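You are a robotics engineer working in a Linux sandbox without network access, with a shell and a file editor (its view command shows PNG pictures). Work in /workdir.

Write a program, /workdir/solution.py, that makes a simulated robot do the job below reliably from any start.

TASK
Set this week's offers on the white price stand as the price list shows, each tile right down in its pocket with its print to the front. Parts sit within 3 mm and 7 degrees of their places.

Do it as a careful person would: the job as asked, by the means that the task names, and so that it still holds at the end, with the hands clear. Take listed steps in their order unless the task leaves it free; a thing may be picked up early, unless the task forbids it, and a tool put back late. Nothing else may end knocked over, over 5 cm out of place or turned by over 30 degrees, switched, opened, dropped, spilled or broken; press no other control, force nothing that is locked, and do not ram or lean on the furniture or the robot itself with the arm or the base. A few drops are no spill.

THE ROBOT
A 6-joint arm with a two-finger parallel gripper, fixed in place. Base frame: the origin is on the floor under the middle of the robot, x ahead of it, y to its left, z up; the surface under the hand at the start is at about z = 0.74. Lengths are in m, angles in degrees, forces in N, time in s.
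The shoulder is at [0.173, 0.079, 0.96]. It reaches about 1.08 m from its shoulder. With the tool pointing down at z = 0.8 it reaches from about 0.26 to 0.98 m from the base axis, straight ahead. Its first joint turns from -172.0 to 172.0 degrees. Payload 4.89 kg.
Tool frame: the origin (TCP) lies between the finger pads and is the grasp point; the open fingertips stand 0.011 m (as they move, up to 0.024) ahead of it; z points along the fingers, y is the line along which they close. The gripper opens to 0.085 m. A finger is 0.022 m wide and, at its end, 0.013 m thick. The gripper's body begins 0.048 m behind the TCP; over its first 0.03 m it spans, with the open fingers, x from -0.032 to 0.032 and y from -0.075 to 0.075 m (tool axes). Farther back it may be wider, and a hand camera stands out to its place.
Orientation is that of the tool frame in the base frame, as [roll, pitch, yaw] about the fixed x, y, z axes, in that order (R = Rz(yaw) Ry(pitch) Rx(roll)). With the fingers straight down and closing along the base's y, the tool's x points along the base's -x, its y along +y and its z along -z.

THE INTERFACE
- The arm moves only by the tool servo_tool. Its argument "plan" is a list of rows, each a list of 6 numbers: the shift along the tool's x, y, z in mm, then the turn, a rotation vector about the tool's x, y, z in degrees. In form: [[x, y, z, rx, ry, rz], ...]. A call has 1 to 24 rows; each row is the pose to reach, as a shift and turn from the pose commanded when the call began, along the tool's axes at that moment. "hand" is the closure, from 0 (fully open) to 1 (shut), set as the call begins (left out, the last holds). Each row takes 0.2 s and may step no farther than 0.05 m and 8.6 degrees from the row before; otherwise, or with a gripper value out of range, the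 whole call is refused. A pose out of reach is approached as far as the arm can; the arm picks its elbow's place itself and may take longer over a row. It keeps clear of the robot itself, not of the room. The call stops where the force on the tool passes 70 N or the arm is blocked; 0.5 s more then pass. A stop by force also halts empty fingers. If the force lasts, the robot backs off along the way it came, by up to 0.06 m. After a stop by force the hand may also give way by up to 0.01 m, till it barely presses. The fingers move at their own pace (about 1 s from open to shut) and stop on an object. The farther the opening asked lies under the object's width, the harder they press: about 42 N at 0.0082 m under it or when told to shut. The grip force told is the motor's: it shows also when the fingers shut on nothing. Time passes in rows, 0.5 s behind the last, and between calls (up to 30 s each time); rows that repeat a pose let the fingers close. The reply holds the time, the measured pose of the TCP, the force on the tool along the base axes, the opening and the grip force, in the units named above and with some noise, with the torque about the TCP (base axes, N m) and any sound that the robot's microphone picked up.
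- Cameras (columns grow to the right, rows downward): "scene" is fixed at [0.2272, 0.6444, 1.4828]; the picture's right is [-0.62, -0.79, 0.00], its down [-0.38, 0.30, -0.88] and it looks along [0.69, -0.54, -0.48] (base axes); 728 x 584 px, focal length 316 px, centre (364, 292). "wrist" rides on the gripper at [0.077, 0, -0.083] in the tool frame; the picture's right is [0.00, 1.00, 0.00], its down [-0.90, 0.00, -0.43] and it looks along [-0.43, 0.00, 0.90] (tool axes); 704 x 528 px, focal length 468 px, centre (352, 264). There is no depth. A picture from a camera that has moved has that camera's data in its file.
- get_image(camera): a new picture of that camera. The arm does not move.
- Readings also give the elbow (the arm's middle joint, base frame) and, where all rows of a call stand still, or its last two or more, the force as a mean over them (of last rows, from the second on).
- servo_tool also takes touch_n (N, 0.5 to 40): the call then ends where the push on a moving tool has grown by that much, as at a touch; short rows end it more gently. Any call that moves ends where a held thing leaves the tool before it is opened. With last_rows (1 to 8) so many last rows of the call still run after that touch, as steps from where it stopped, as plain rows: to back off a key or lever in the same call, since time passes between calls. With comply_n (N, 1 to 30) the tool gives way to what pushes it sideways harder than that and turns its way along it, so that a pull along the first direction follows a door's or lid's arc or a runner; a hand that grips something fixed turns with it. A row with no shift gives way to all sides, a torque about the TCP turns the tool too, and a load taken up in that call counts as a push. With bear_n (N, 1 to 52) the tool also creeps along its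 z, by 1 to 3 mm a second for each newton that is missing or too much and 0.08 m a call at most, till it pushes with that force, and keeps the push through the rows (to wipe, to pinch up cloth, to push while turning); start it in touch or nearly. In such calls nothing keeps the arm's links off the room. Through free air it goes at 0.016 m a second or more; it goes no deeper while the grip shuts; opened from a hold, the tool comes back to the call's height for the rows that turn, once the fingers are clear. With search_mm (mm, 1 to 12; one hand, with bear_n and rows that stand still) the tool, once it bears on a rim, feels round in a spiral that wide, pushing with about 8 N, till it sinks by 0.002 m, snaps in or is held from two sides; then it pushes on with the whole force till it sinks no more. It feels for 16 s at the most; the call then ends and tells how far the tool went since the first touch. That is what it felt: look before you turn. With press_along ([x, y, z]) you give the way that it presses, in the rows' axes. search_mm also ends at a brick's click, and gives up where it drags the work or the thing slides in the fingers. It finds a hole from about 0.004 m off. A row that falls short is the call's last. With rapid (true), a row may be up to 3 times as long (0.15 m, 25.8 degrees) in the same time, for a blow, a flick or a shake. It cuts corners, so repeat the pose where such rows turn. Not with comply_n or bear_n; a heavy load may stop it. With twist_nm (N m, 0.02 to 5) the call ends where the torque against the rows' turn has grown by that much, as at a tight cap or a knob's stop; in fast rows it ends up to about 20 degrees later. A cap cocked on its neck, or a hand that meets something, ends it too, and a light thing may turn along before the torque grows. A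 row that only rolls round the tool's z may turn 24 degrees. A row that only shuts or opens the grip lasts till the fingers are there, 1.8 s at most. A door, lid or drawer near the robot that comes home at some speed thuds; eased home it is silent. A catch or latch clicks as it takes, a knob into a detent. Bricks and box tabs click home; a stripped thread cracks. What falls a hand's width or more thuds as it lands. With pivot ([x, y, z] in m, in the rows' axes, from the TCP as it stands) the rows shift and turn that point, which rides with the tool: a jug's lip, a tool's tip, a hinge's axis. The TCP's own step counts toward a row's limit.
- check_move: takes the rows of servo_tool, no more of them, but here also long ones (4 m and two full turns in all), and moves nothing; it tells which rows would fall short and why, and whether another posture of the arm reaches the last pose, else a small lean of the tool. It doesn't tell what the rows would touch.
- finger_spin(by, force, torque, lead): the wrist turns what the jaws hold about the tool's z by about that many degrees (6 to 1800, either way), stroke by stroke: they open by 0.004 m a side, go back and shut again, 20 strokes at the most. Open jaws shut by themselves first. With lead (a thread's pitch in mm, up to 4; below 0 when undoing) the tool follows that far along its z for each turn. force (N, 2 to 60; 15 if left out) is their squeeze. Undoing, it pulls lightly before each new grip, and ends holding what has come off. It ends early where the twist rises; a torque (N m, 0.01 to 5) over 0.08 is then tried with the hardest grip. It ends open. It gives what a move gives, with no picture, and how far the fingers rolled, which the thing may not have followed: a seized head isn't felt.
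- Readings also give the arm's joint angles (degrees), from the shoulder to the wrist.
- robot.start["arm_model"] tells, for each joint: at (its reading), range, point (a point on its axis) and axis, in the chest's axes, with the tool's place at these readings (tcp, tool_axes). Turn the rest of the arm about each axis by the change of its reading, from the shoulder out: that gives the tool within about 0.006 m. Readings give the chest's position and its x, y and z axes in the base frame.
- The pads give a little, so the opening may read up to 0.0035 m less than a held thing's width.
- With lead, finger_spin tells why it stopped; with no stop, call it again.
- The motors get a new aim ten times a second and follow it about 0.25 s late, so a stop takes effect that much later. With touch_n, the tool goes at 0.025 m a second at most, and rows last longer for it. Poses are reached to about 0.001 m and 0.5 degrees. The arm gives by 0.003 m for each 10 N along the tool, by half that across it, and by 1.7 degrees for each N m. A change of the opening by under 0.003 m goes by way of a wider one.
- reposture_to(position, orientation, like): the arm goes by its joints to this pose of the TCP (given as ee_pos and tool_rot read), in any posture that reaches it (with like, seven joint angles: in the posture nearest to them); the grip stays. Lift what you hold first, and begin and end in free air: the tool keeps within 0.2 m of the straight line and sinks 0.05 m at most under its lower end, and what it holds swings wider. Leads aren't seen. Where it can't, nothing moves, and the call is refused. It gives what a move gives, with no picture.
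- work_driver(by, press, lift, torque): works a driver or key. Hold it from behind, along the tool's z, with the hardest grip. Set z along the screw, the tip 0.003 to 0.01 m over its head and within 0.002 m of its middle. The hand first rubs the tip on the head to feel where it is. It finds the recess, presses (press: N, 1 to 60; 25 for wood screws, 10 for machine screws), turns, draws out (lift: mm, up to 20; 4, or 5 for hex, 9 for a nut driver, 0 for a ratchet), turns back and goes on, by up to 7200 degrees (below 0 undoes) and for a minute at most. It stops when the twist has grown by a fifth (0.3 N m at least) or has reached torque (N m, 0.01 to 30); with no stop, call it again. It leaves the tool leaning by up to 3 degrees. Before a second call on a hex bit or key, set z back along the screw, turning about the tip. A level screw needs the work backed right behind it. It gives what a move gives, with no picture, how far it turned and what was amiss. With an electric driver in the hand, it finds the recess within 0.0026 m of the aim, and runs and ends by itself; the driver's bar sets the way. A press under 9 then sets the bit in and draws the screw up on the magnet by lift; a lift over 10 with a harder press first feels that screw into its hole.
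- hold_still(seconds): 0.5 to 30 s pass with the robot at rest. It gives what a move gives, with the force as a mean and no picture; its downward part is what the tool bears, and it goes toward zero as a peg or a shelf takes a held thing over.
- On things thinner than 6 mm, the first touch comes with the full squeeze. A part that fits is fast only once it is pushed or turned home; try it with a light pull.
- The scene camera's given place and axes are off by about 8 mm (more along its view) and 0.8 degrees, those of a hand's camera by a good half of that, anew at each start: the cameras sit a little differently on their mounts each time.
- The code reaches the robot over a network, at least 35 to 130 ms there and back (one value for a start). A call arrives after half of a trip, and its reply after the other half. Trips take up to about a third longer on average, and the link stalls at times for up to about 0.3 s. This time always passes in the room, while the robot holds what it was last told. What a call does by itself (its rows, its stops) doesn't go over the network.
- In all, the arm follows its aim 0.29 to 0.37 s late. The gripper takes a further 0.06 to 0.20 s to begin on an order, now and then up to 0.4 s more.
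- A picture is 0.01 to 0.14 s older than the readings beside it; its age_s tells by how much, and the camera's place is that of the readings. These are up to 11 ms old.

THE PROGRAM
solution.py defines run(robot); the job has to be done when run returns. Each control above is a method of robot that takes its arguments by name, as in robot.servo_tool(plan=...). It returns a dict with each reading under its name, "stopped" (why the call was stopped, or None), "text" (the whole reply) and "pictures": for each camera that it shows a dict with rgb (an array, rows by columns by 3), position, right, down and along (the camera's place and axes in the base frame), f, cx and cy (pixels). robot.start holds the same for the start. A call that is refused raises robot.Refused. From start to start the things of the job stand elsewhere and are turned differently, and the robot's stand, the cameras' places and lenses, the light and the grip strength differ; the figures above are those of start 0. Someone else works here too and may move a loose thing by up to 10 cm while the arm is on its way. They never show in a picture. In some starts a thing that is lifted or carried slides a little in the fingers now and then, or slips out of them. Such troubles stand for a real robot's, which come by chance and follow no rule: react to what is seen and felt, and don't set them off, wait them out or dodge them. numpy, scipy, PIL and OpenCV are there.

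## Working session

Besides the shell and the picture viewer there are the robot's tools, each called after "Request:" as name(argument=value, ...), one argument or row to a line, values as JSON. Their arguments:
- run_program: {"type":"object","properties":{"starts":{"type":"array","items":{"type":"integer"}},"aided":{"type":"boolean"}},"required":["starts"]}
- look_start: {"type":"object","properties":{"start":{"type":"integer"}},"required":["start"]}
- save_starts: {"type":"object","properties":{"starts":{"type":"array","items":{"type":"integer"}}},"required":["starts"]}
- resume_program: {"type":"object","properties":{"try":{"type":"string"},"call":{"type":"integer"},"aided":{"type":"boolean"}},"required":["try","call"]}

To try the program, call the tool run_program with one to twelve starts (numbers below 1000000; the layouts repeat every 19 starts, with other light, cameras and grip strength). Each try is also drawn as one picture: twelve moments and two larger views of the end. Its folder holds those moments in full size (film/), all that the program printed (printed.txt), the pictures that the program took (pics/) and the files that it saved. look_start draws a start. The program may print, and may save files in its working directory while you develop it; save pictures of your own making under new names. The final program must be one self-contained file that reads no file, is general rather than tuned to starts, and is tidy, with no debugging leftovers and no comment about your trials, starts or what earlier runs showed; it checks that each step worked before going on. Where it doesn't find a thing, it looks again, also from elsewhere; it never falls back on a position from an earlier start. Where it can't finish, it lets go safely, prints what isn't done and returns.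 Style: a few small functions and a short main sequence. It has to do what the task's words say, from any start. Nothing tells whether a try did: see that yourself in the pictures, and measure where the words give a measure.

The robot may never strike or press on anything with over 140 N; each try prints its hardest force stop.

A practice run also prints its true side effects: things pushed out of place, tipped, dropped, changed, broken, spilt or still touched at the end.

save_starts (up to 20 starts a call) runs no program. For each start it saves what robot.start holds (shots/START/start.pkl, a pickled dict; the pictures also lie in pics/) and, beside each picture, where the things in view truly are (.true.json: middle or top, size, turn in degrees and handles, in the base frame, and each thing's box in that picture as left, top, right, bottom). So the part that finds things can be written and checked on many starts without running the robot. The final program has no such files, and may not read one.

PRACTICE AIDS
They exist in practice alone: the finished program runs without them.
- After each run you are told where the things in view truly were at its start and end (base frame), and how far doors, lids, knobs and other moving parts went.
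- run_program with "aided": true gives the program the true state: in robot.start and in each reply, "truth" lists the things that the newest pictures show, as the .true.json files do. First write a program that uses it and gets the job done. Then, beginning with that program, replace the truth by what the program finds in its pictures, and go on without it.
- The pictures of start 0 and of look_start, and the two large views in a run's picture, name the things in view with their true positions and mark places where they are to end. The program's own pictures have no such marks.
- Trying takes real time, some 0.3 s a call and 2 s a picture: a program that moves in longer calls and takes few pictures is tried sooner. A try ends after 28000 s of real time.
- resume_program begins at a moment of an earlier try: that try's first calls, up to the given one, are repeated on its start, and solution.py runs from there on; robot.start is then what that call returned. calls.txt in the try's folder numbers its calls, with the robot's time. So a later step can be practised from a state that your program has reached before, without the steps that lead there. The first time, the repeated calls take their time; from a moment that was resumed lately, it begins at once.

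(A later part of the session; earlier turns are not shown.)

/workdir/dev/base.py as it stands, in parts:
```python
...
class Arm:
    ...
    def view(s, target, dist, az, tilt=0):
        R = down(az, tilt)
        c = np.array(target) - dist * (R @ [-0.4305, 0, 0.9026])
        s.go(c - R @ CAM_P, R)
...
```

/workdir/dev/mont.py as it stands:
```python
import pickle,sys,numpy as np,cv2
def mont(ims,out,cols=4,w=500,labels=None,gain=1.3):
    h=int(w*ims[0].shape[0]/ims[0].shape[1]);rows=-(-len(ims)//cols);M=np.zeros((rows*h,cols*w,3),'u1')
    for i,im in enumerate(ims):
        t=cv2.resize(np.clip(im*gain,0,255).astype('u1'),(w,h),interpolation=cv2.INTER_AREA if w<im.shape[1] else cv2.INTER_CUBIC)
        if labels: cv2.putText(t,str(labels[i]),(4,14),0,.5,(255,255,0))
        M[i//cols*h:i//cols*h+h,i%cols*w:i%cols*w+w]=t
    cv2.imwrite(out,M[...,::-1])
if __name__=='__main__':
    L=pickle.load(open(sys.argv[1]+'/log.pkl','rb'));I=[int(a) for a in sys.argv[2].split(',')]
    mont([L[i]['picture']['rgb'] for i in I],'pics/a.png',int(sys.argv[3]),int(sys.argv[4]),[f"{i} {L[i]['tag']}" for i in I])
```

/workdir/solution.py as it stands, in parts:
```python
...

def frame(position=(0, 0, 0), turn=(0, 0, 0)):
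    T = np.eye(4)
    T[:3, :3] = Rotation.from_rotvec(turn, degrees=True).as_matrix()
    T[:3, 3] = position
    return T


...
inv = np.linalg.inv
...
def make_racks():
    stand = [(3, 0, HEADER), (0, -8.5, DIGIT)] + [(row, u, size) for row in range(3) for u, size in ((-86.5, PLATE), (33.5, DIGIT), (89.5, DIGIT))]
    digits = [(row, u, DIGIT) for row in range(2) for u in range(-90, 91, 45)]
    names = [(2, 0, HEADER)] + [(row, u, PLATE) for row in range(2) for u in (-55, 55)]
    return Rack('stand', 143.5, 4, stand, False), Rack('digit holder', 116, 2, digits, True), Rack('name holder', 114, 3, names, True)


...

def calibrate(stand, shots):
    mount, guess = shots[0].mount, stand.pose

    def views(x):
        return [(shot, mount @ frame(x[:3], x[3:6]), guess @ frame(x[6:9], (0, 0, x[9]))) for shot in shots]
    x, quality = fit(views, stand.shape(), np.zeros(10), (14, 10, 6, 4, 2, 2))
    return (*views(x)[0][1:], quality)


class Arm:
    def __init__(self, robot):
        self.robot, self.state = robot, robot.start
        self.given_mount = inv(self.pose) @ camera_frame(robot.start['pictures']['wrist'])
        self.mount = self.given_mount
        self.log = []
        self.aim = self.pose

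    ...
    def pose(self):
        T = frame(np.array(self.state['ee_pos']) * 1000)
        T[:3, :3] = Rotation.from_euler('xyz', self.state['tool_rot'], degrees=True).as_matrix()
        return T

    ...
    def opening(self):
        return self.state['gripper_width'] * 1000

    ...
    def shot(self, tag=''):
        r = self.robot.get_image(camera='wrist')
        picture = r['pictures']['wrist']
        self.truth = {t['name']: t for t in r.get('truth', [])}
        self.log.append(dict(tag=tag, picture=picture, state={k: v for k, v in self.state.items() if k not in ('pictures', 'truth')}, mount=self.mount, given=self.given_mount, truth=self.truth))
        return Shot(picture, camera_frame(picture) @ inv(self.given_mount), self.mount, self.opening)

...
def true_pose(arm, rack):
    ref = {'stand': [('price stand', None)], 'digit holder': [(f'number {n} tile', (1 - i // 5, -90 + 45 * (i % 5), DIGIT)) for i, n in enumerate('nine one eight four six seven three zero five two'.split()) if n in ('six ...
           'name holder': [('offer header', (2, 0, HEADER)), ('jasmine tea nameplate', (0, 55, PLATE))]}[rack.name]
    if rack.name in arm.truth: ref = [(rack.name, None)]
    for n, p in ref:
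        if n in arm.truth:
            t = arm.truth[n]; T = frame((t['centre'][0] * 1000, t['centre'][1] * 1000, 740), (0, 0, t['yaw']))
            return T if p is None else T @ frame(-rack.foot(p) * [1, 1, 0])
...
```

```bash
cd /workdir/dev; cat > main.py <<'E'
"""Sets the offers of the price list on the white stand. Lengths are in mm, angles in degrees.

Racks and tiles have frames with x to the right as seen from the front, y to the back and z up.
"""
import cv2
import numpy as np
from numpy.linalg import inv, norm
from scipy import fft
from scipy.optimize import least_squares, linear_sum_assignment
from scipy.spatial.transform import Rotation

TABLE_Z, TRAVEL_Z = 740.0, 1030.0
TREAD, RISE, FIRST_RISE = 50.0, 42.0, 26.0
POCKET_BACK, POCKET_DEPTH, THICK = 14.0, 14.0, 8.0
DIGIT, PLATE, HEADER = (34.0, 56.0), (96.0, 56.0), (170.0, 66.0)
GRIP_DEPTH = 22.0


class Trouble(Exception):
    """A step did not work."""


# Geometry

def frame(position=(0, 0, 0), turn=(0, 0, 0)):
    pose = np.eye(4)
    pose[:3, :3] = Rotation.from_rotvec(turn, degrees=True).as_matrix()
    pose[:3, 3] = position
    return pose


def apply(pose, points):
    return np.asarray(points) @ pose[:3, :3].T + pose[:3, 3]


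def offset(a, b):
    """Shift and rotation vector that lead from pose a to pose b, in a's axes."""
    d = inv(a) @ b
    return np.r_[d[:3, 3], Rotation.from_matrix(d[:3, :3]).as_rotvec(degrees=True)]


def raised(pose, by):
    return frame((0, 0, by)) @ pose


def aloft(pose):
    return raised(pose, TRAVEL_Z - pose[2, 3])


def downward(position, heading, tilt=0):
    return frame(position, (0, 0, heading)) @ frame(turn=(180, 0, 0)) @ frame(turn=(0, -tilt, 0))


def rim(x0, x1, y0, y1, z):
    corners = [(x0, y0, z), (x1, y0, z), (x1, y1, z), (x0, y1, z)]
    return list(zip(corners, corners[1:] + corners[:1]))


def sample(edges, pitch):
    """Points along the edges, with the edges' directions."""
    points, tangents = [], []
    for a, b in np.array(edges, float):
        length = norm(b - a)
        steps = np.linspace(2, length - 2, max(2, int(length / pitch)))
        points.append(a + np.outer(steps, b - a) / length)
        tangents.append(np.tile((b - a) / length, (len(steps), 1)))
    return np.vstack(points), np.vstack(tangents)


def hidden(eye, points, solids):
    """Which points lie behind one of the solids, each a pose with a list of boxes."""
    result = np.zeros(len(points), bool)
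    for pose, boxes in solids:
        boxes, origin = np.array(boxes, float)[:, None], apply(inv(pose), eye)
        ray = apply(inv(pose), points) - origin + 1e-9
        t0, t1 = (boxes[..., 0, :] + 0.3 - origin) / ray, (boxes[..., 1, :] - 0.3 - origin) / ray
        near, far = np.minimum(t0, t1).max(2), np.maximum(t0, t1).min(2)
        result |= ((near < far) & (near < 1) & (far > 0)).any(0)
    return result


# Models

def fingertip(opening):
    return 24 - 13 * (opening / 85) ** 2


def finger_boxes(opening):
    w, tip = opening / 2, fingertip(opening)
    left = [((-12, w, -60), (12, w + 19, tip + 2)), ((-18, w, -60), (18, w + 38, tip - 33)), ((-22, w, -70), (22, 78, tip - 48))]
    return left + [((a[0], -b[1], a[2]), (b[0], -a[1], b[2])) for a, b in left]


class Rack:
    """A stepped block with pockets. A pocket is (step, x, size of its tile)."""

    def __init__(self, name, half_width, steps, pockets, full):
        self.name, self.half_width, self.steps, self.pockets = name, half_width, steps, pockets
        self.filled = set(pockets) if full else set()
        self.pose = None

    def foot(self, pocket):
        step, x, _ = pocket
        return np.array([x, (step - self.steps / 2) * TREAD + POCKET_BACK, FIRST_RISE + step * RISE - POCKET_DEPTH])

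    def seat(self, pocket):
        return self.pose @ frame(self.foot(pocket))

    def shape(self):
        edges, boxes, w = [], [], self.half_width
        for step in range(self.steps):
            y, z, last = (step - self.steps / 2) * TREAD, FIRST_RISE + step * RISE, step == self.steps - 1
            boxes.append(((-w, y, 0), (w, y + TREAD, z)))
            edges += [edge for i, edge in enumerate(rim(-w, w, y, y + TREAD, z)) if i != 2 or last]
            edges += [((x, y, max(0, z - RISE)), (x, y, z)) for x in (-w, w)]
            if last:
                edges += [((x, y + TREAD, 0), (x, y + TREAD, z)) for x in (-w, w)]
            elif self.name == 'stand':  # the fixed decimal point and currency sign
                boxes += [((57, y + 12, z), (67, y + 16, z + 14)), ((115, y + 12, z), (140, y + 16, z + 32))]
        for pocket in self.pockets:
            (x, y, z), (width, height) = self.foot(pocket), pocket[2]
            x0, x1, y0, y1 = x - width / 2, x + width / 2, y - THICK / 2, y + THICK / 2
            if pocket in self.filled:
                boxes.append(((x0, y0, z), (x1, y1, z + height)))
                top = rim(x0, x1, y0, y1, z + height)
                edges += top + [(a, (*a[:2], z + POCKET_DEPTH)) for a, _ in top]
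            elif self.name == 'stand':
                edges += rim(x0 - 1.1, x1 + 1.1, y0 - 1.1, y1 + 1.1, z + POCKET_DEPTH)
        return (*sample(edges, 3), boxes)


def make_racks():
    line = ((-86.5, PLATE), (33.5, DIGIT), (89.5, DIGIT))
    stand = [(3, 0, HEADER), (0, -8.5, DIGIT)] + [(step, x, size) for step in range(3) for x, size in line]
    digits = [(step, x, DIGIT) for step in range(2) for x in range(-90, 91, 45)]
    names = [(2, 0, HEADER)] + [(step, x, PLATE) for step in range(2) for x in (-55, 55)]
    return (Rack('stand', 143.5, 4, stand, False), Rack('digit holder', 116, 2, digits, True),
            Rack('name holder', 114, 3, names, True))


class Tile:
    """A tile with its print as first seen, the pocket where it stands and the one where it belongs."""

    def __init__(self, rack, pocket, shot):
        self.rack, self.pocket, self.size, self.goal = rack, pocket, pocket[2], None
        self.face = shot.face(rack.seat(pocket), self.size)
        self.colour = np.median(self.face, axis=(0, 1))

    def __str__(self):
        kind = {DIGIT: 'digit', PLATE: 'nameplate', HEADER: 'header'}[self.size]
        return f'the {kind} for step {self.goal[0] + 1}, {self.goal[1]:+.0f} mm from the middle'

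    def shape(self):
        """The outline as it shows, a little inside the rounded edges."""
        x, y, z0, z1 = self.size[0] / 2 - 0.2, THICK / 2 - 0.13, 0.2, self.size[1] - 0.2
        top, bottom = rim(-x, x, -y, y, z1), rim(-x, x, -y, y, z0)
        short = sample((top + bottom)[1::2], 0.7)
        long = sample((top + bottom)[::2] + [(a[0], b[0]) for a, b in zip(top, bottom)], 4)
        return np.vstack([short[0], long[0]]), np.vstack([short[1], long[1]]), [((-x, -y, z0), (x, y, z1))]


# Pictures

def camera_frame(picture):
    pose = frame(np.array(picture['position']) * 1000)
    pose[:3, :3] = Rotation.from_matrix(np.column_stack([picture[k] for k in ('right', 'down', 'along')])).as_matrix()
    return pose


class Shot:
    """A picture of the hand camera, with the tool's pose and the solids that block the view."""

    def __init__(self, picture, tool, mount, blinds):
        self.rgb = cv2.GaussianBlur(picture['rgb'].astype('f4'), (0, 0), 0.6)
        self.f, self.centre = picture['f'], np.array([picture['cx'], picture['cy']]) - 0.5
        self.tool, self.mount, self.blinds = tool, mount, blinds

    @property
    def eye(self):
        return apply(self.tool, self.mount[:3, 3])

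    def project(self, points):
        q = apply(inv(self.tool @ self.mount), points)
        return q[..., :2] / np.maximum(q[..., 2:], 1) * self.f + self.centre

    def sees(self, points, solids=()):
        q = self.project(points)
        inside = (q > 6).all(1) & (q < np.array(self.rgb.shape[1::-1]) - 7).all(1)
        return inside & ~hidden(self.eye, points, [*self.blinds, *solids])

    def colours(self, pixels):
        return cv2.remap(self.rgb, pixels.astype('f4'), None, cv2.INTER_CUBIC, borderMode=cv2.BORDER_REPLICATE)

    def face(self, pose, size):
        """The printed part of a tile, seen square on."""
        x, z = np.meshgrid(np.arange(2 - size[0] / 2, size[0] / 2 - 2, 0.4), np.arange(size[1] - 2, POCKET_DEPTH + 1, -0.4))
        return self.colours(self.project(apply(pose, np.dstack([x, np.full_like(x, -THICK / 2), z]))))

    def edges(self, pose, shape, radius, solids):
        """Model points, the picture's edges near them, their normals, and how many points should show."""
        points, tangents, boxes = shape
        keep = self.sees(apply(pose, points), [(pose, boxes), *solids])
        points, q = points[keep], self.project(apply(pose, points[keep]))
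        if not keep.any():
            return points, q, q, 0
        t = self.project(apply(pose, points + tangents[keep])) - q
        t /= norm(t, axis=1, keepdims=True) + 1e-9
        n, s = t[:, ::-1] * [1, -1], np.arange(-radius - 1.5, radius + 1.6, 0.5)
        profile = np.mean([self.colours((q + t * k)[:, None] + n[:, None] * s[:, None]) for k in (-1.5, -0.5, 0.5, 1.5)], 0)
        slope, s = norm(profile[:, 2:] - profile[:, :-2], axis=2), s[2:-2]
        a, b, c = slope[:, :-2], slope[:, 1:-1], slope[:, 2:]
        peaks = np.sqrt(b) * ((b > a) & (b >= c) & (b > 3)) * np.exp(-0.5 * (s / radius) ** 2)
        best = np.arange(len(q)), peaks.argmax(1)
        shift = s[best[1]] + 0.25 * (a - c)[best] / np.minimum((a - 2 * b + c)[best], -1e-6)
        found = peaks[best] > 0
        return points[found], (q + n * shift[:, None])[found], n[found], len(q)


def fit(shots, shape, place, start, slack, radii, solids=()):
    """The numbers x that lay the shape at place(x) on the pictures' edges, and the share of it that fits."""
    def misses(x):
        pose = place(x)
        return np.concatenate([((shot.project(apply(pose, p)) - q) * n).sum(1) for shot, (p, q, n, _) in zip(shots, matches)])

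    x = np.array(start, float)
    for radius in radii:
        matches = [shot.edges(place(x), shape, radius, solids) for shot in shots]
        if len(misses(x)) < 15:
            return x, 0.0
        x = least_squares(lambda x: np.r_[misses(x), x / slack], x, loss='cauchy', f_scale=radius / 4, max_nfev=12).x
    return x, (abs(misses(x)) < 0.8).sum() / sum(match[3] for match in matches)


def fit_rack(rack, shots, guess, radii=(5, 3, 2)):
    def place(x):
        return guess @ frame((x[0], x[1], 0), (0, 0, x[2]))
    x, quality = fit(shots, rack.shape(), place, np.zeros(3), 100, radii)
    return place(x), quality


def fit_tile(tile, shots, guess, starts, slack, solids=(), radii=(4, 2, 2)):
    def place(x):
        return guess @ frame(x[:3], x[3:])
    x, quality = max((fit(shots, tile.shape(), place, x, slack, radii, solids) for x in starts), key=lambda f: f[1])
    return place(x), quality


def edge_map(shots, corner, cells, cell, z):
    """Spectrum of the pictures' edge directions, mapped onto the level plane at height z."""
    grid = np.dstack([*(np.indices(cells) * cell + np.reshape(corner, (2, 1, 1))), np.full(cells, z)])
    total, count = 0, 1e-6
    for shot in shots:
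        soft = np.sqrt(cv2.GaussianBlur(shot.rgb, (0, 0), 1))
        dx, dy = np.gradient(cv2.remap(soft, shot.project(grid).astype('f4'), None, cv2.INTER_LINEAR), axis=(0, 1))
        edge = ((dx + 1j * dy) ** 2).sum(2)
        seen = shot.sees(grid[::4, ::4].reshape(-1, 3)).reshape(cells[0] // 4, -1).repeat(4, 0).repeat(4, 1)
        total, count = total + seen * edge / (abs(edge) + 0.2), count + seen
    return fft.fft2(total / count)


def search_rack(rack, shots, table_z, corner=(250, -950), cells=(240, 480), cell=3.0):
    """The pose, anywhere on the table, at which the rack's level edges match best."""
    points, tangents, boxes = rack.shape()
    keep = (tangents[:, 2] == 0) & ~hidden(np.array([0, 0, 2000]), points, [(frame(), boxes)])
    points, tangents, weights = points[keep], tangents[keep], 1 + 2 * abs(tangents[keep, 1])
    maps = {z: edge_map(shots, corner, cells, cell, table_z + z) for z in set(points[:, 2])}
    peaks = []
    for angle in range(0, 360, 3):
        turn = frame(turn=(0, 0, angle))
        at, t, score = np.rint(apply(turn, points) / cell).astype(int), apply(turn, tangents), 0
        for z, spectrum in maps.items():
            template, level = np.zeros(cells, 'c8'), points[:, 2] == z
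            template[at[level, 0], at[level, 1]] = -(weights * (t[:, 0] + 1j * t[:, 1]) ** 2)[level]
            score = score + spectrum * fft.fft2(template).conj()
        score = fft.ifft2(score).real
        score = cv2.GaussianBlur(score, (0, 0), 0.7) - cv2.GaussianBlur(score, (0, 0), 3)
        x, y = np.array(np.unravel_index(score.argmax(), cells)) * cell + corner
        peaks.append((score.max(), frame((x, y, table_z)) @ turn))
    fits = []
    for score, guess in sorted(peaks, key=lambda peak: -peak[0])[:8]:
        nearest = min(shots, key=lambda shot: norm(shot.project(guess[:3, 3]) - shot.centre))
        pose, quality = fit_rack(rack, [nearest], guess)
        fits.append((score * (quality + 0.3), pose))
    return max(fits, key=lambda f: f[0])[1]


# The arm

class Arm:
    """Keeps track of the commanded pose, of the camera's mount and of the tile in the fingers."""

    def __init__(self, robot):
        self.robot, self.state = robot, robot.start
        self.aim = self.pose
        self.mount = self.given_mount = inv(self.pose) @ camera_frame(robot.start['pictures']['wrist'])
        self.tile = self.hold = None

    @property
    def pose(self):
        pose = frame(np.array(self.state['ee_pos']) * 1000)
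        pose[:3, :3] = Rotation.from_euler('xyz', self.state['tool_rot'], degrees=True).as_matrix()
        return pose

    @property
    def opening(self):
        return self.state['gripper_width'] * 1000

    def move(self, goal, step=35, **options):
        """Goes straight to the goal; tells whether it got there without a stop."""
        while True:
            way = offset(self.aim, goal)
            count = int(max(norm(way[:3]) / step, norm(way[3:]) / 8)) + 1
            rows = [way * k / count for k in range(1, count + 1)][:23]
            self.state = self.robot.servo_tool(plan=[row.tolist() for row in rows + rows[-1:]], **options)
            done = rows[-1]
            if self.state['stopped']:
                done = done * np.clip(offset(self.aim, self.pose) @ done / (done @ done + 1e-9), 0, 1)
            self.aim = self.aim @ frame(done[:3], done[3:])
            lag = offset(self.aim, self.pose)
            if norm(lag[:3]) > 8 or norm(lag[3:]) > 2 or 'measured one' in self.state['text']:
                self.aim = self.pose
            if self.tile and self.opening < THICK - 4:
                self.tile = None
                raise Trouble('it slipped out of the fingers')
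            if count <= 23 or self.state['stopped']:
                return not self.state['stopped']

    def ease(self, goal):
        """Comes down slowly on the goal, taking the arm's steady offset out of the commanded pose."""
        self.move(raised(goal, 12))
        for height in (5, 0):
            if not self.move(raised(goal, height), step=2.5, touch_n=3):
                return False
            self.aim[:3, 3] += 0.4 * (self.pose - self.aim)[:3, 3]
        return True

    def grip(self, opening):
        self.state = self.robot.servo_tool(plan=[[0] * 6] * 2, hand=1 - opening / 85)

    def shot(self):
        picture = self.robot.get_image(camera='wrist')['pictures']['wrist']
        tool = camera_frame(picture) @ inv(self.given_mount)
        return Shot(picture, tool, self.mount, [(tool, finger_boxes(self.opening))])

    def look_at(self, target, distance, heading, tilt=0):
        goal = downward((0, 0, 0), heading, tilt)
        goal[:3, 3] = target - apply(goal @ self.mount, (0, 0, distance))
        self.move(goal)
        return self.shot()

    def look_at_front(self, rack, tilt=20):
        heading = np.degrees(np.arctan2(rack.pose[1, 0], rack.pose[0, 0])) - 90
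        return self.look_at(apply(rack.pose, (0, 0, 20 * rack.steps + 20)), 260 + 25 * rack.steps, heading, tilt)

    def surveys(self):
        """Sweeps of pictures over the table, each from other places."""
        for x, shift, z in ((530, 0, 1135), (450, 130, 1180), (580, -130, 1180)):
            shots = []
            for y in sorted((-550, -220, 110), key=lambda y: y * np.sign(-220 - self.aim[1, 3])):
                self.move(downward((x, y + shift, z), 180, -10))
                shots.append(self.shot())
            yield shots


# Finding the racks

def calibrate(arm, stand):
    """Fits the stand's pose and the camera's mount to pictures from all round."""
    views = (350, 180, 15), (350, 230, 0), (310, 160, -20), (350, 110, 0), (350, 50, 0)
    shots = [arm.look_at(apply(stand.pose, (0, 0, 90)), *view) for view in views]

    def place(x):
        for shot in shots:
            shot.mount = arm.given_mount @ frame(x[:3], x[3:6])
        return stand.pose @ frame(x[6:9], (0, 0, x[9]))
    x, quality = fit(shots, stand.shape(), place, np.zeros(10), 100, (14, 10, 6, 4, 2, 2))
    if quality > 0.8:
        stand.pose, arm.mount = place(x), shots[0].mount
    return quality > 0.8


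def find_stand(arm, stand):
    for shots in arm.surveys():
        stand.pose = search_rack(stand, shots, TABLE_Z)
        if calibrate(arm, stand):
            for shot in shots:
                shot.mount = arm.mount
            return shots
    raise Trouble('the stand was not found')


def find_rack(arm, rack, table_z, first=None):
    """Searches the table for the rack and confirms it with a picture from its front."""
    sweeps = arm.surveys()
    while shots := first or next(sweeps, None):
        first, rack.pose = None, search_rack(rack, shots, table_z)
        arm.move(raised(aloft(downward(rack.pose[:3, 3], 180)), 30))
        shot = arm.look_at_front(rack)
        rack.pose, quality = fit_rack(rack, [shot], rack.pose)
        if quality > 0.6:
            return shot
    raise Trouble(f'the {rack.name} was not found')


def track(arm, rack, view):
    """Goes to the pose view() and measures the rack from there; searches for it if it has been moved."""
    for least in (0.7, 0.5, 0.5):
        arm.move(view())
        shot = arm.shot()
        if arm.tile:
            measure_hold(arm, shot)
        pose, quality = fit_rack(rack, [shot], rack.pose)
        if quality > least:
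            rack.pose = pose
            return shot
        arm.move(aloft(arm.aim))
        find_rack(arm, rack, rack.pose[2, 3])
    raise Trouble(f'the {rack.name} could not be measured')


# Reading the list

def hsv(rgb):
    return cv2.cvtColor(np.float32(rgb).reshape(-1, 1, 3), cv2.COLOR_RGB2HSV).reshape(np.shape(rgb))


def hue_gap(a, b):
    return abs((hsv(a)[..., 0] - hsv(b)[..., 0] + 180) % 360 - 180)


def unit(patch):
    patch = np.ravel(patch) - np.mean(patch)
    return patch / (norm(patch) + 1e-9)


def glyphs(patch):
    """The tall dark marks of a patch from left to right, each as a unit vector."""
    light = patch[..., :2].mean(2)
    _, labels, boxes, _ = cv2.connectedComponentsWithStats(np.uint8(light < 0.62 * np.percentile(light, 70)))
    marks = []
    for label in 1 + np.argsort(boxes[1:, 0]):
        x, y, w, h, _ = boxes[label]
        if 0.5 < h / len(patch) < 0.97 and w > 0.25 * h:
            mark = cv2.resize(np.float32(labels[y:y + h, x:x + w] == label), (20, 28), interpolation=cv2.INTER_AREA)
            marks.append(unit(cv2.GaussianBlur(mark, (0, 0), 1)))
    return marks


def list_lines(shot, yellow):
    """The list's lines from the bottom up: the colour behind the name, and the digits of the price."""
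    rgb = np.ascontiguousarray(shot.rgb[::-1, ::-1])
    cells = (hue_gap(rgb, yellow) < 12) & (hsv(rgb)[..., 1] > 0.45) & (rgb.max(2) > 60)
    lines = []
    for contour in cv2.findContours(np.uint8(cells), cv2.RETR_EXTERNAL, cv2.CHAIN_APPROX_SIMPLE)[0]:
        hull = cv2.convexHull(contour)
        quad = cv2.approxPolyDP(hull, 0.02 * cv2.arcLength(hull, True), True)[:, 0]
        if len(quad) == 4 and cv2.contourArea(contour) > max(2000, 0.85 * cv2.contourArea(hull)):
            quad = np.float32(sorted(quad, key=lambda p: np.arctan2(*(p - quad.mean(0))[::-1])))
            square = np.float32([(330, 0), (630, 0), (630, 100), (330, 100)])
            line = cv2.warpPerspective(rgb, cv2.getPerspectiveTransform(quad, square), (630, 100))
            if len(marks := glyphs(line[2:-2, 335:-5])) > 1:
                lines.append((quad[0, 1], np.median(line[8:-8, 50:290], axis=(0, 1)), marks))
    return [line[1:] for line in sorted(lines, key=lambda line: -line[0])]


def assign(lines, tiles, stand):
    """Gives each listed tile its pocket on the stand; tells whether the whole list was matched."""
    digits, plates, headers = ([tile for tile in tiles if tile.size == size] for size in (DIGIT, PLATE, HEADER))
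    slots = [sorted(p for p in stand.pockets if p[0] == step) for step in range(stand.steps)]
    if [1 + len(marks) for _, marks in lines] != [len(row) for row in slots[:-1]]:
        return False
    unlike = np.array([[1 - max((mark @ other for other in glyphs(tile.face)), default=0) for tile in digits]
                       for _, marks in lines for mark in marks])
    gaps = np.array([[hue_gap(colour, tile.colour) for tile in plates] for colour, _ in lines])
    by_digit, by_plate = linear_sum_assignment(unlike), linear_sum_assignment(gaps)
    if unlike[by_digit].max() > 0.2 or gaps[by_plate].max() > 35:
        return False
    chosen = [digits[i] for i in by_digit[1]] + headers + [plates[i] for i in by_plate[1]]
    for tile, pocket in zip(chosen, [p for row in slots for p in row[1:]] + slots[-1] + [row[0] for row in slots[:-1]]):
        tile.goal = pocket
    return chosen


def read_list(arm, tiles, stand):
    """The tiles that the list asks for, in the order in which the hand has room for them."""
    yellow = np.median([tile.colour for tile in tiles if tile.size == DIGIT], 0)
    for x, y in ((900, -400), (850, -250), (850, -550), (950, -100), (950, -400), (900, 150)):
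        if chosen := assign(list_lines(arm.look_at(np.array([x, y, 950]), 560, 180, 30), yellow), tiles, stand):
            return chosen
    raise Trouble('the price list could not be read')


# Moving a tile

def measure_hold(arm, shot):
    """Updates the tile's pose in the fingers, and leaves the tile out of the rest of the picture."""
    starts = [(0, 0, z, 0, 0, 0) for z in (0, -2, -4, -6, -9)]
    pose, quality = fit_tile(arm.tile, [shot], shot.tool @ arm.hold, starts, (0.4, 0.5, 8, 0.05, 0.2, 0.05))
    if quality > 0.55:
        x, _, z, _, turn, _ = offset(shot.tool @ arm.hold, pose)
        arm.hold = arm.hold @ frame((x, 0, z), (0, turn, 0))
    (low, high), = arm.tile.shape()[2]
    shot.blinds.append((pose, [(np.subtract(low, 2), np.add(high, 2))]))


def top_grasp(tile):
    """The tool's pose in the tile's frame. Long tiles are held off centre, so that one end shows."""
    return downward((0 if tile.size == DIGIT else -20, 0, tile.size[1] - GRIP_DEPTH + fingertip(THICK)), 180)


def inspect(arm, tile):
    """The pose of a tile that should stand in its pocket, from above; None if it is not seen there."""
    rack = tile.rack
    shot = track(arm, rack, lambda: aloft(rack.seat(tile.pocket) @ top_grasp(tile)))
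    rack.filled.discard(tile.pocket)
    starts = [(0, 0, 0, lean, 0, 0) for lean in (0, -3, 3, -6, 6, -10, 10)]
    pose, quality = fit_tile(tile, [shot], rack.seat(tile.pocket), starts, (0.5, 0.2, 0.2, 20, 0.1, 0.2), [(rack.pose, rack.shape()[2])])
    rack.filled.add(tile.pocket)
    return pose, quality


def pick(arm, tile):
    rack, (step, x, _) = tile.rack, tile.pocket
    crowded = any(p[0] == step + 1 and abs(p[1] - x) < p[2][0] / 2 + 40 for p in rack.filled)
    arm.grip(12.5 if crowded else 18)
    inspect(arm, tile)
    seat = rack.seat(tile.pocket)
    grasp = seat @ top_grasp(tile)
    if not (arm.ease(raised(grasp, GRIP_DEPTH + 3)) and arm.move(grasp, step=3, touch_n=3)):
        arm.move(aloft(arm.aim))
        raise Trouble('the fingers met something on the way down')
    arm.grip(0)
    x, _, z = offset(arm.pose, seat)[:3]
    arm.tile, arm.hold = tile, frame((x, 0, z)) @ frame(turn=offset(grasp, seat)[3:])
    rack.filled.discard(tile.pocket)
    tile.rack = tile.pocket = None
    arm.move(raised(grasp, POCKET_DEPTH + 6), step=7)
    arm.move(aloft(arm.aim))


def place(arm, rack, pocket):
    def above(height, shift=(0, 0)):
        return rack.seat(pocket) @ frame((*shift, height)) @ inv(arm.hold)

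    track(arm, rack, lambda: aloft(above(0)))
    for shift in ((0, 0), (0, 0), (-1.2, 0), (1.2, 0), (0, -1), (0, 1), (-2, 0), (2, 0)):
        track(arm, rack, lambda: above(62))
        arm.ease(above(POCKET_DEPTH + 4, shift))
        arm.move(above(-1.5, shift), step=2.5, touch_n=8)
        if offset(rack.seat(pocket), arm.pose @ arm.hold)[2] < 7:
            break
    tile, arm.tile = arm.tile, None
    arm.grip(13)
    tile.rack, tile.pocket = rack, pocket
    rack.filled.add(pocket)
    arm.move(raised(arm.aim, GRIP_DEPTH + 4), step=5)
    arm.move(aloft(arm.aim))
    inspect(arm, tile)


def run(robot):
    arm = Arm(robot)
    stand, *holders = make_racks()
    arm.move(raised(arm.aim, 80), hand=1 - 18 / 85)
    shots, tiles = find_stand(arm, stand), []
    for rack in holders:
        shot = find_rack(arm, rack, stand.pose[2, 3], shots)
        tiles += [Tile(rack, pocket, shot) for pocket in rack.pockets]
    for tile in read_list(arm, tiles, stand):
        try:
            pick(arm, tile)
            place(arm, stand, tile.goal)
        except Trouble as trouble:
            report(arm, tile, trouble)
E
cat > wrap.py <<'E'


import pickle, time, traceback
OUT, LOG = [], []
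def say(*a):
    OUT.append(' '.join(str(np.round(x, 2)) if isinstance(x, (np.ndarray, float)) else str(x) for x in a))
class Spy:
    def __init__(self, robot): self.r, self.start, self.Refused, self.n = robot, robot.start, robot.Refused, 0
    def __getattr__(self, k):
        def call(**kw):
            self.n += 1
            r = getattr(self.r, k)(**kw)
            if k == 'get_image': self.last = r
            elif r.get('stopped'): say('  stop', self.n, r['stopped'][:50], np.array(r['force']))
            return r
        return call
_shot = Arm.shot
def shot(self):
    s = _shot(self); r = self.robot.last; p = dict(r['pictures']['wrist'])
    LOG.append(dict(picture=p, tool=s.tool, mount=s.mount, opening=self.opening, truth={t['name']: t for t in r.get('truth', [])}, hold=self.hold if self.tile else None, call=self.robot.n,
                    racks=[(k.pose, set(k.filled)) for k in RACKS]))
    return s
Arm.shot = shot
RACKS = []
_make = make_racks
def make_racks():
    RACKS[:] = _make(); return RACKS
def traced(name, show):
    f = globals()[name]
    def g(*a, **k):
        r = f(*a, **k)
        t = show(a, r)
        if t is not None: say(' ', name, len(LOG) - 1, *t)
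        return r
    globals()[name] = g
traced('fit_rack', lambda a, r: (a[0].name[:5], offset(a[2], r[0])[[0, 1, 5]], float(r[1])) if a[1][0].tool[2, 3] < 1125 else None)
traced('fit_tile', lambda a, r: (offset(a[2], r[0]), float(r[1])))
traced('calibrate', lambda a, r: (r, offset(a[0].given_mount, a[0].mount)))
traced('search_rack', lambda a, r: (a[0].name, r[:3, 3]))
traced('pick', lambda a, r: (a[1],))
def report(arm, tile, trouble):
    print('TROUBLE', tile, trouble, arm.robot.n, np.round(arm.pose[:3, 3])); say('TROUBLE', tile, trouble, arm.robot.n)
    arm.move(aloft(arm.aim)); arm.shot()
_run = run
def run(robot):
    np.set_printoptions(suppress=True, linewidth=200)
    try: _run(Spy(robot))
    finally:
        open('out.txt', 'w').write('\n'.join(OUT))
        for r in LOG: r['picture']['rgb'] = cv2.imencode('.png', r['picture']['rgb'])[1]
        pickle.dump(LOG, open('log.pkl', 'wb'))
E
cat main.py wrap.py > ../solution.py; df -h /workdir | tail -1; du -sh ../runs; grep -h -o "stopped[^;]*;[^;]*" ../runs/012_start1/out.txt | head -3; grep -o "grasp_force.*" ../runs/012_start1/out.txt | cut -c250-700
```

```text
/dev/vda        252G  2.7G   79G   4% /
1.3G	../runs
stopped in row 7: the held thing left the tool; the commanded pose is now the measured one
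0, 0.0], [0.0001, 0.0, 1.0]]; stopped in row 7: the held thing left the tool; the commanded pose is now the measured one
```

Request:
run_program(
  starts=[11,12],
  aided=true,
)

```text
start 11: the program ran to its end; ended at 567 s after 338 calls; force stops 0; side effects: none; picture: runs/013_start11/film.png
truly, at the start (base frame, m): price stand middle [0.466, -0.332, 0.816], turned -90.0 degrees; six cans nameplate middle [0.518, 0.025, 0.822], turned -108.0 degrees; number one tile middle [0.592, -0.612, 0.822], turned -108.0 degrees; number two tile middle [0.503, -0.725, 0.78], turned -108.0 degrees; number nine tile middle [0.606, -0.57, 0.822], turned -108.0 degrees; mint water nameplate middle [0.471, 0.04, 0.78], turned -108.0 degrees; number three tile middle [0.545, -0.597, 0.78], turned -108.0 degrees; number eight tile middle [0.578, -0.655, 0.822], turned -108.0 degrees; green tea nameplate middle [0.485, -0.08, 0.822], turned -108.0 degrees; number four tile middle [0.564, -0.698, 0.822], turned -108.0 degrees; number five tile middle [0.517, -0.682, 0.78], turned -108.0 degrees; offer header middle [0.549, -0.043, 0.869], turned -108.0 degrees
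truly, at the end (base frame, m): price stand middle [0.466, -0.332, 0.816], turned -90.0 degrees; six cans nameplate middle [0.38, -0.246, 0.78], turned -90.0 degrees; number one tile middle [0.38, -0.323, 0.78], turned -90.0 degrees; number two tile middle [0.38, -0.365, 0.78], turned -90.0 degrees; number nine tile middle [0.38, -0.422, 0.78], turned -90.0 degrees; mint water nameplate middle [0.43, -0.246, 0.822], turned -90.0 degrees; number three tile middle [0.43, -0.366, 0.822], turned -90.0 degrees; number eight tile middle [0.43, -0.422, 0.822], turned -90.0 degrees; green tea nameplate middle [0.48, -0.246, 0.864], turned -90.0 degrees; number four tile middle [0.48, -0.366, 0.864], turned -90.0 degrees; number five tile middle [0.48, -0.422, 0.864], turned -90.0 degrees; offer header middle [0.53, -0.332, 0.911], turned -90.0 degrees; jasmine tea nameplate middle [0.437, -0.065, 0.78], turned -108.0 degrees; name holder middle [0.512, -0.031, 0.795], turned -108.0 degrees; number seven tile middle [0.559, -0.554, 0.78], turned -108.0 degrees; price list middle [0.786, -0.505, 0.953], turned -90.0 degrees

start 12: the program crashed; ended at 67 s after 35 calls; force stops 0; side effects: none; picture: runs/013_start12/film.png
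truly, at the start (base frame, m): price stand middle [0.526, -0.268, 0.816], turned -85.0 degrees; six cans nameplate middle [0.53, 0.081, 0.822], turned -68.0 degrees; number one tile middle [0.506, -0.537, 0.822], turned -84.0 degrees; number two tile middle [0.47, -0.676, 0.78], turned -84.0 degrees; number nine tile middle [0.501, -0.492, 0.822], turned -84.0 degrees; mint water nameplate middle [0.483, 0.062, 0.78], turned -68.0 degrees; number three tile middle [0.456, -0.542, 0.78], turned -84.0 degrees; number eight tile middle [0.51, -0.582, 0.822], turned -84.0 degrees; green tea nameplate middle [0.571, -0.021, 0.822], turned -68.0 degrees; number four tile middle [0.515, -0.627, 0.822], turned -84.0 degrees; number five tile middle [0.465, -0.632, 0.78], turned -84.0 degrees; offer header middle [0.597, 0.049, 0.869], turned -68.0 degrees; number seven tile middle [0.452, -0.497, 0.78], turned -84.0 degrees; number zero tile middle [0.461, -0.587, 0.78], turned -84.0 degrees; number six tile middle [0.52, -0.671, 0.822], turned -84.0 degrees; digit holder middle [0.497, -0.583, 0.774], turned -84.0 degrees
truly, at the end (base frame, m): price stand middle [0.526, -0.268, 0.816], turned -85.0 degrees; six cans nameplate middle [0.53, 0.081, 0.822], turned -68.0 degrees; number one tile middle [0.506, -0.537, 0.822], turned -84.0 degrees; number two tile middle [0.47, -0.676, 0.78], turned -84.0 degrees; number nine tile middle [0.501, -0.492, 0.822], turned -84.0 degrees; mint water nameplate middle [0.483, 0.062, 0.78], turned -68.0 degrees; number three tile middle [0.456, -0.542, 0.78], turned -84.0 degrees; number eight tile middle [0.51, -0.582, 0.822], turned -84.0 degrees; green tea nameplate middle [0.571, -0.021, 0.822], turned -68.0 degrees; number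 four tile middle [0.515, -0.627, 0.822], turned -84.0 degrees; number five tile middle [0.465, -0.632, 0.78], turned -84.0 degrees; offer header middle [0.597, 0.049, 0.869], turned -68.0 degrees
Traceback (most recent call last):
  File "solution.py", line 621, in run
    try: _run(Spy(robot))
         ~~~~^^^^^^^^^^^^
  File "solution.py", line 569, in run
    for tile in read_list(arm, tiles, stand):
                ~~~~~~~~~^^^^^^^^^^^^^^^^^^^
  File "solution.py", line 490, in read_list
    raise Trouble('the price list could not be read')
<run_path>.Trouble: the price list could not be read
```

```bash
cd /workdir; cat > dev/logs.py <<'E'
import pickle,glob,sys
sys.path.insert(0,'/workdir/dev')
from main import *
from mont import mont
np.set_printoptions(precision=2,suppress=True,linewidth=180)
def load(run):
    L=pickle.load(open(glob.glob(f'/workdir/runs/{run}*')[0]+'/log.pkl','rb'))
    for r in L: r['picture']['rgb']=cv2.imdecode(r['picture']['rgb'],1)
    return L
def shot(r): return Shot(r['picture'],r['tool'],r['mount'],[(r['tool'],finger_boxes(r['opening']))])
def racks(r):
    R=make_racks()
    for k,(p,f) in zip(R,r['racks']): k.pose,k.filled=p,f
    return R
if __name__=='__main__':
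    L=load(sys.argv[1]);I=[int(a) for a in sys.argv[2].split(',')]
    mont([L[i]['picture']['rgb'] for i in I],'/workdir/pics/a.png',int(sys.argv[3]),int(sys.argv[4]),I,1.15)
E
head -42 runs/013_start11/out.txt; cat runs/013_start12/out.txt; python3 dev/logs.py 013_start12 0,1,2,8,9,10,11,12,13 3 470
```

```text
  search_rack 2 stand [ 466.31 -330.92  740.  ]
  calibrate 7 True [ 2.19 -2.12  0.76 -0.31 -0.46  0.09]
  search_rack 7 digit holder [ 564.79 -649.6   739.66]
  fit_rack 8 digit [ 0.59 -0.51  0.03] 0.84
  search_rack 8 name holder [512.55 -30.53 739.66]
  fit_rack 9 name  [ 0.18 -0.9  -0.  ] 0.92
  fit_rack 11 digit [-0.4   0.33 -0.02] 0.89
  fit_tile 11 [ 0.07  0.05  0.03  0.03 -0.    0.05] 0.97
  pick 11 the digit for step 1, -8 mm from the middle
  fit_tile 12 [ 0.73  0.09 -0.19  0.4   0.21  0.  ] 0.82
  fit_rack 12 stand [-0.27 -0.33  0.01] 0.9
  fit_tile 13 [-0.12  0.19  0.04  0.5   0.14 -0.  ] 0.78
  fit_rack 13 stand [0.28 0.1  0.06] 0.79
  fit_rack 14 stand [-0.56 -0.14 -0.07] 0.91
  fit_tile 14 [-0.14 -0.1  -0.    0.25 -0.    0.  ] 0.97
  fit_rack 15 digit [-0.27 -0.68 -0.01] 0.91
  fit_tile 15 [0.07 0.04 0.01 0.02 0.   0.36] 1.0
  pick 15 the digit for step 1, +34 mm from the middle
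  fit_tile 16 [ 0.22 -0.1  -4.41  0.01 -0.   -0.01] 0.8
  fit_rack 16 stand [ 0.06 -0.15  0.03] 0.94
  fit_tile 17 [ 0.03  0.24 -0.44  0.51  0.72 -0.  ] 0.74
  fit_rack 17 stand [ 0.4  -0.03  0.1 ] 0.78
  stop 66 stopped in row 9: the force on the tool changed by [-0.9 -0.9  0.4]
  fit_rack 18 stand [ 0.    0.16 -0.11] 0.91
  fit_tile 18 [-0.3   0.03  0.01 -0.22 -0.01  0.07] 0.99
  fit_rack 19 digit [0.51 0.81 0.04] 0.93
  fit_tile 19 [-0.16 -0.    0.03 -0.02 -0.01  0.  ] 0.94
  pick 19 the digit for step 1, +90 mm from the middle
  fit_tile 20 [-0.08 -0.15  0.35  0.01  0.04 -0.01] 0.83
  fit_rack 20 stand [-0.28 -0.32  0.02] 0.92
  fit_tile 21 [ 0.97 -0.14 -2.56  0.01  0.76 -0.36] 0.87
  fit_rack 21 stand [ 0.08  0.3  -0.08] 0.76
  fit_rack 22 stand [-0.38 -0.32  0.05] 0.93
  fit_tile 22 [ 0.    0.11  0.02 -0.1  -0.   -0.01] 1.0
  fit_rack 23 digit [-0.2  -0.11 -0.01] 0.89
  fit_tile 23 [-0.03  0.02  0.02  0.11 -0.    0.06] 1.0
  pick 23 the digit for step 2, +34 mm from the middle
  fit_tile 24 [ 0.5  -0.07 -2.22  0.01 -0.23 -0.01] 0.79
  fit_rack 24 stand [0.33 0.28 0.04] 0.88
  fit_tile 25 [-0.1   0.04  0.11  0.01  0.02 -0.01] 0.8
  fit_rack 25 stand [-0.19  0.01  0.12] 0.7
  fit_rack 26 stand [ 0.33 -0.14 -0.12] 0.88
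  search_rack 2 stand [ 525.77 -268.1   740.  ]
  calibrate 7 True [-2.14  1.86 -6.97 -0.12  0.14 -0.17]
  search_rack 7 digit holder [ 497.84 -583.53  740.25]
  fit_rack 8 digit [-0.31 -0.71  0.09] 0.88
  search_rack 8 name holder [562.08  33.99 740.25]
  fit_rack 9 name  [-0.43 -0.46  0.05] 0.92
```

View /workdir/pics/a.png

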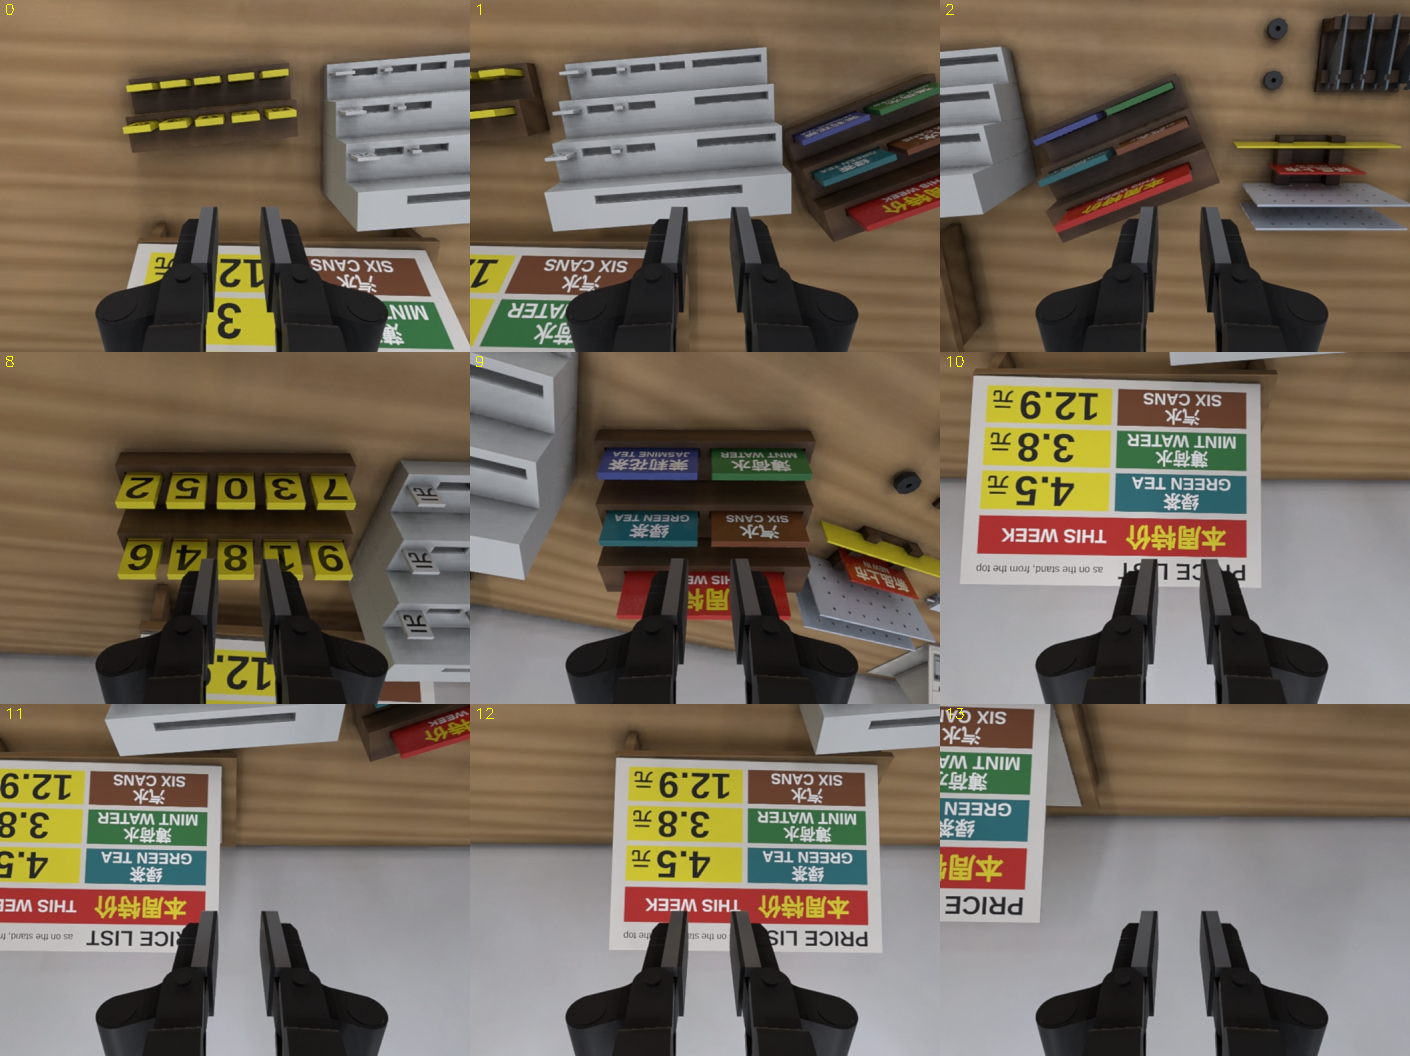

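```bash
cd /workdir/dev; python3 - <<'E'
s=open('main.py').read()
s=s.replace("""    x = np.array(start, float)
    for radius in radii:
        matches = [shot""","""    def costs(x):
        scaled = misses(x) * 4 / radius
        return np.r_[np.sign(scaled) * np.sqrt(np.log1p(scaled ** 2)) * radius / 4, x / slack]

    x = np.array(start, float)
    for radius in radii:
        matches = [shot""")
s=s.replace("x = least_squares(lambda x: np.r_[misses(x), x / slack], x, loss='cauchy', f_scale=radius / 4, max_nfev=12).x","x = least_squares(costs, x, max_nfev=12).x")
s=s.replace("    arm.move(raised(arm.aim, 80), hand=1 - 18 / 85)","    arm.move(raised(arm.aim, 80))")
open('main.py','w').write(s)
E
cat > t9.py <<'E'
from logs import *
import main
def old(run):
    L=pickle.load(open(run+'/log.pkl','rb'))
    for r in L:
        if r['tag'] in('over','near') and r['name'] in r['truth']:
            tool=camera_frame(r['picture'])@inv(r['given'])
            yield dict(picture=r['picture'],tool=tool,mount=r['mount'],opening=r['state']['gripper_width']*1000,hold=r['hold']),r['truth'][r['name']]
class T(Tile):
    def __init__(s,size): s.size=size
slack=eval(sys.argv[1]); R={}
for run in sorted(glob.glob('../runs/012_*'))[:5]:
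    for r,t in old(run):
        s=shot(r); size=(round(t['size'][0]*1000),round(t['size'][2]*1000)); g=s.tool@r['hold']
        p,q=fit_tile(T(size),[s],g,[(0,0,z,0,0,0) for z in (0,-2,-4,-6,-9)],slack)
        e=apply(inv(p),np.array(t['centre'])*1000)-[0,0,size[1]/2]
        R.setdefault(size,[]).append(np.r_[e,offset(g,p)[3:],q])
for k,v in R.items(): v=np.array(v); print(k,v.mean(0),v.std(0),abs(v[:,:3]).max(0),v[:,-1].min().round(2))
E
python3 t9.py "(0.4,0.5,8,0.05,0.2,0.05)" & python3 t9.py "(0.4,0.5,4,0.03,0.08,0.03)" >/tmp/o2; wait; cat /tmp/o2
```

```text
(34, 56) [-0.02 -0.18  0.18 -0.    0.    0.    0.82] [0.89 0.48 0.97 0.01 0.14 0.   0.06] [2.11 1.33 3.32] 0.68
(170, 66) [-0.04 -0.22  0.14 -0.01 -0.02  0.01  0.82] [0.62 0.61 0.79 0.02 0.13 0.03 0.04] [1.19 1.19 1.44] 0.77
(96, 56) [-0.13 -0.05  0.24 -0.   -0.01 -0.    0.8 ] [0.72 0.43 1.6  0.01 0.08 0.01 0.05] [1.51 0.8  3.24] 0.7
(34, 56) [ 0.01 -0.18  0.17 -0.    0.    0.    0.8 ] [0.88 0.48 0.99 0.   0.03 0.   0.08] [2.07 1.36 4.31] 0.62
(170, 66) [-0.07 -0.21  0.19 -0.   -0.01  0.    0.8 ] [0.63 0.62 0.69 0.01 0.04 0.01 0.05] [1.25 1.2  1.17] 0.73
(96, 56) [-0.12 -0.05  0.16 -0.   -0.   -0.    0.8 ] [0.7  0.43 1.52 0.   0.01 0.01 0.04] [1.53 0.78 3.29] 0.7
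```

```bash
cd /workdir/dev; sed -i 's/(0.4, 0.5, 8, 0.05, 0.2, 0.05)/(0.4, 0.5, 6, 0.05, 0.15, 0.05)/' main.py; cat main.py wrap.py > ../solution.py
```

```text
(no output)
```

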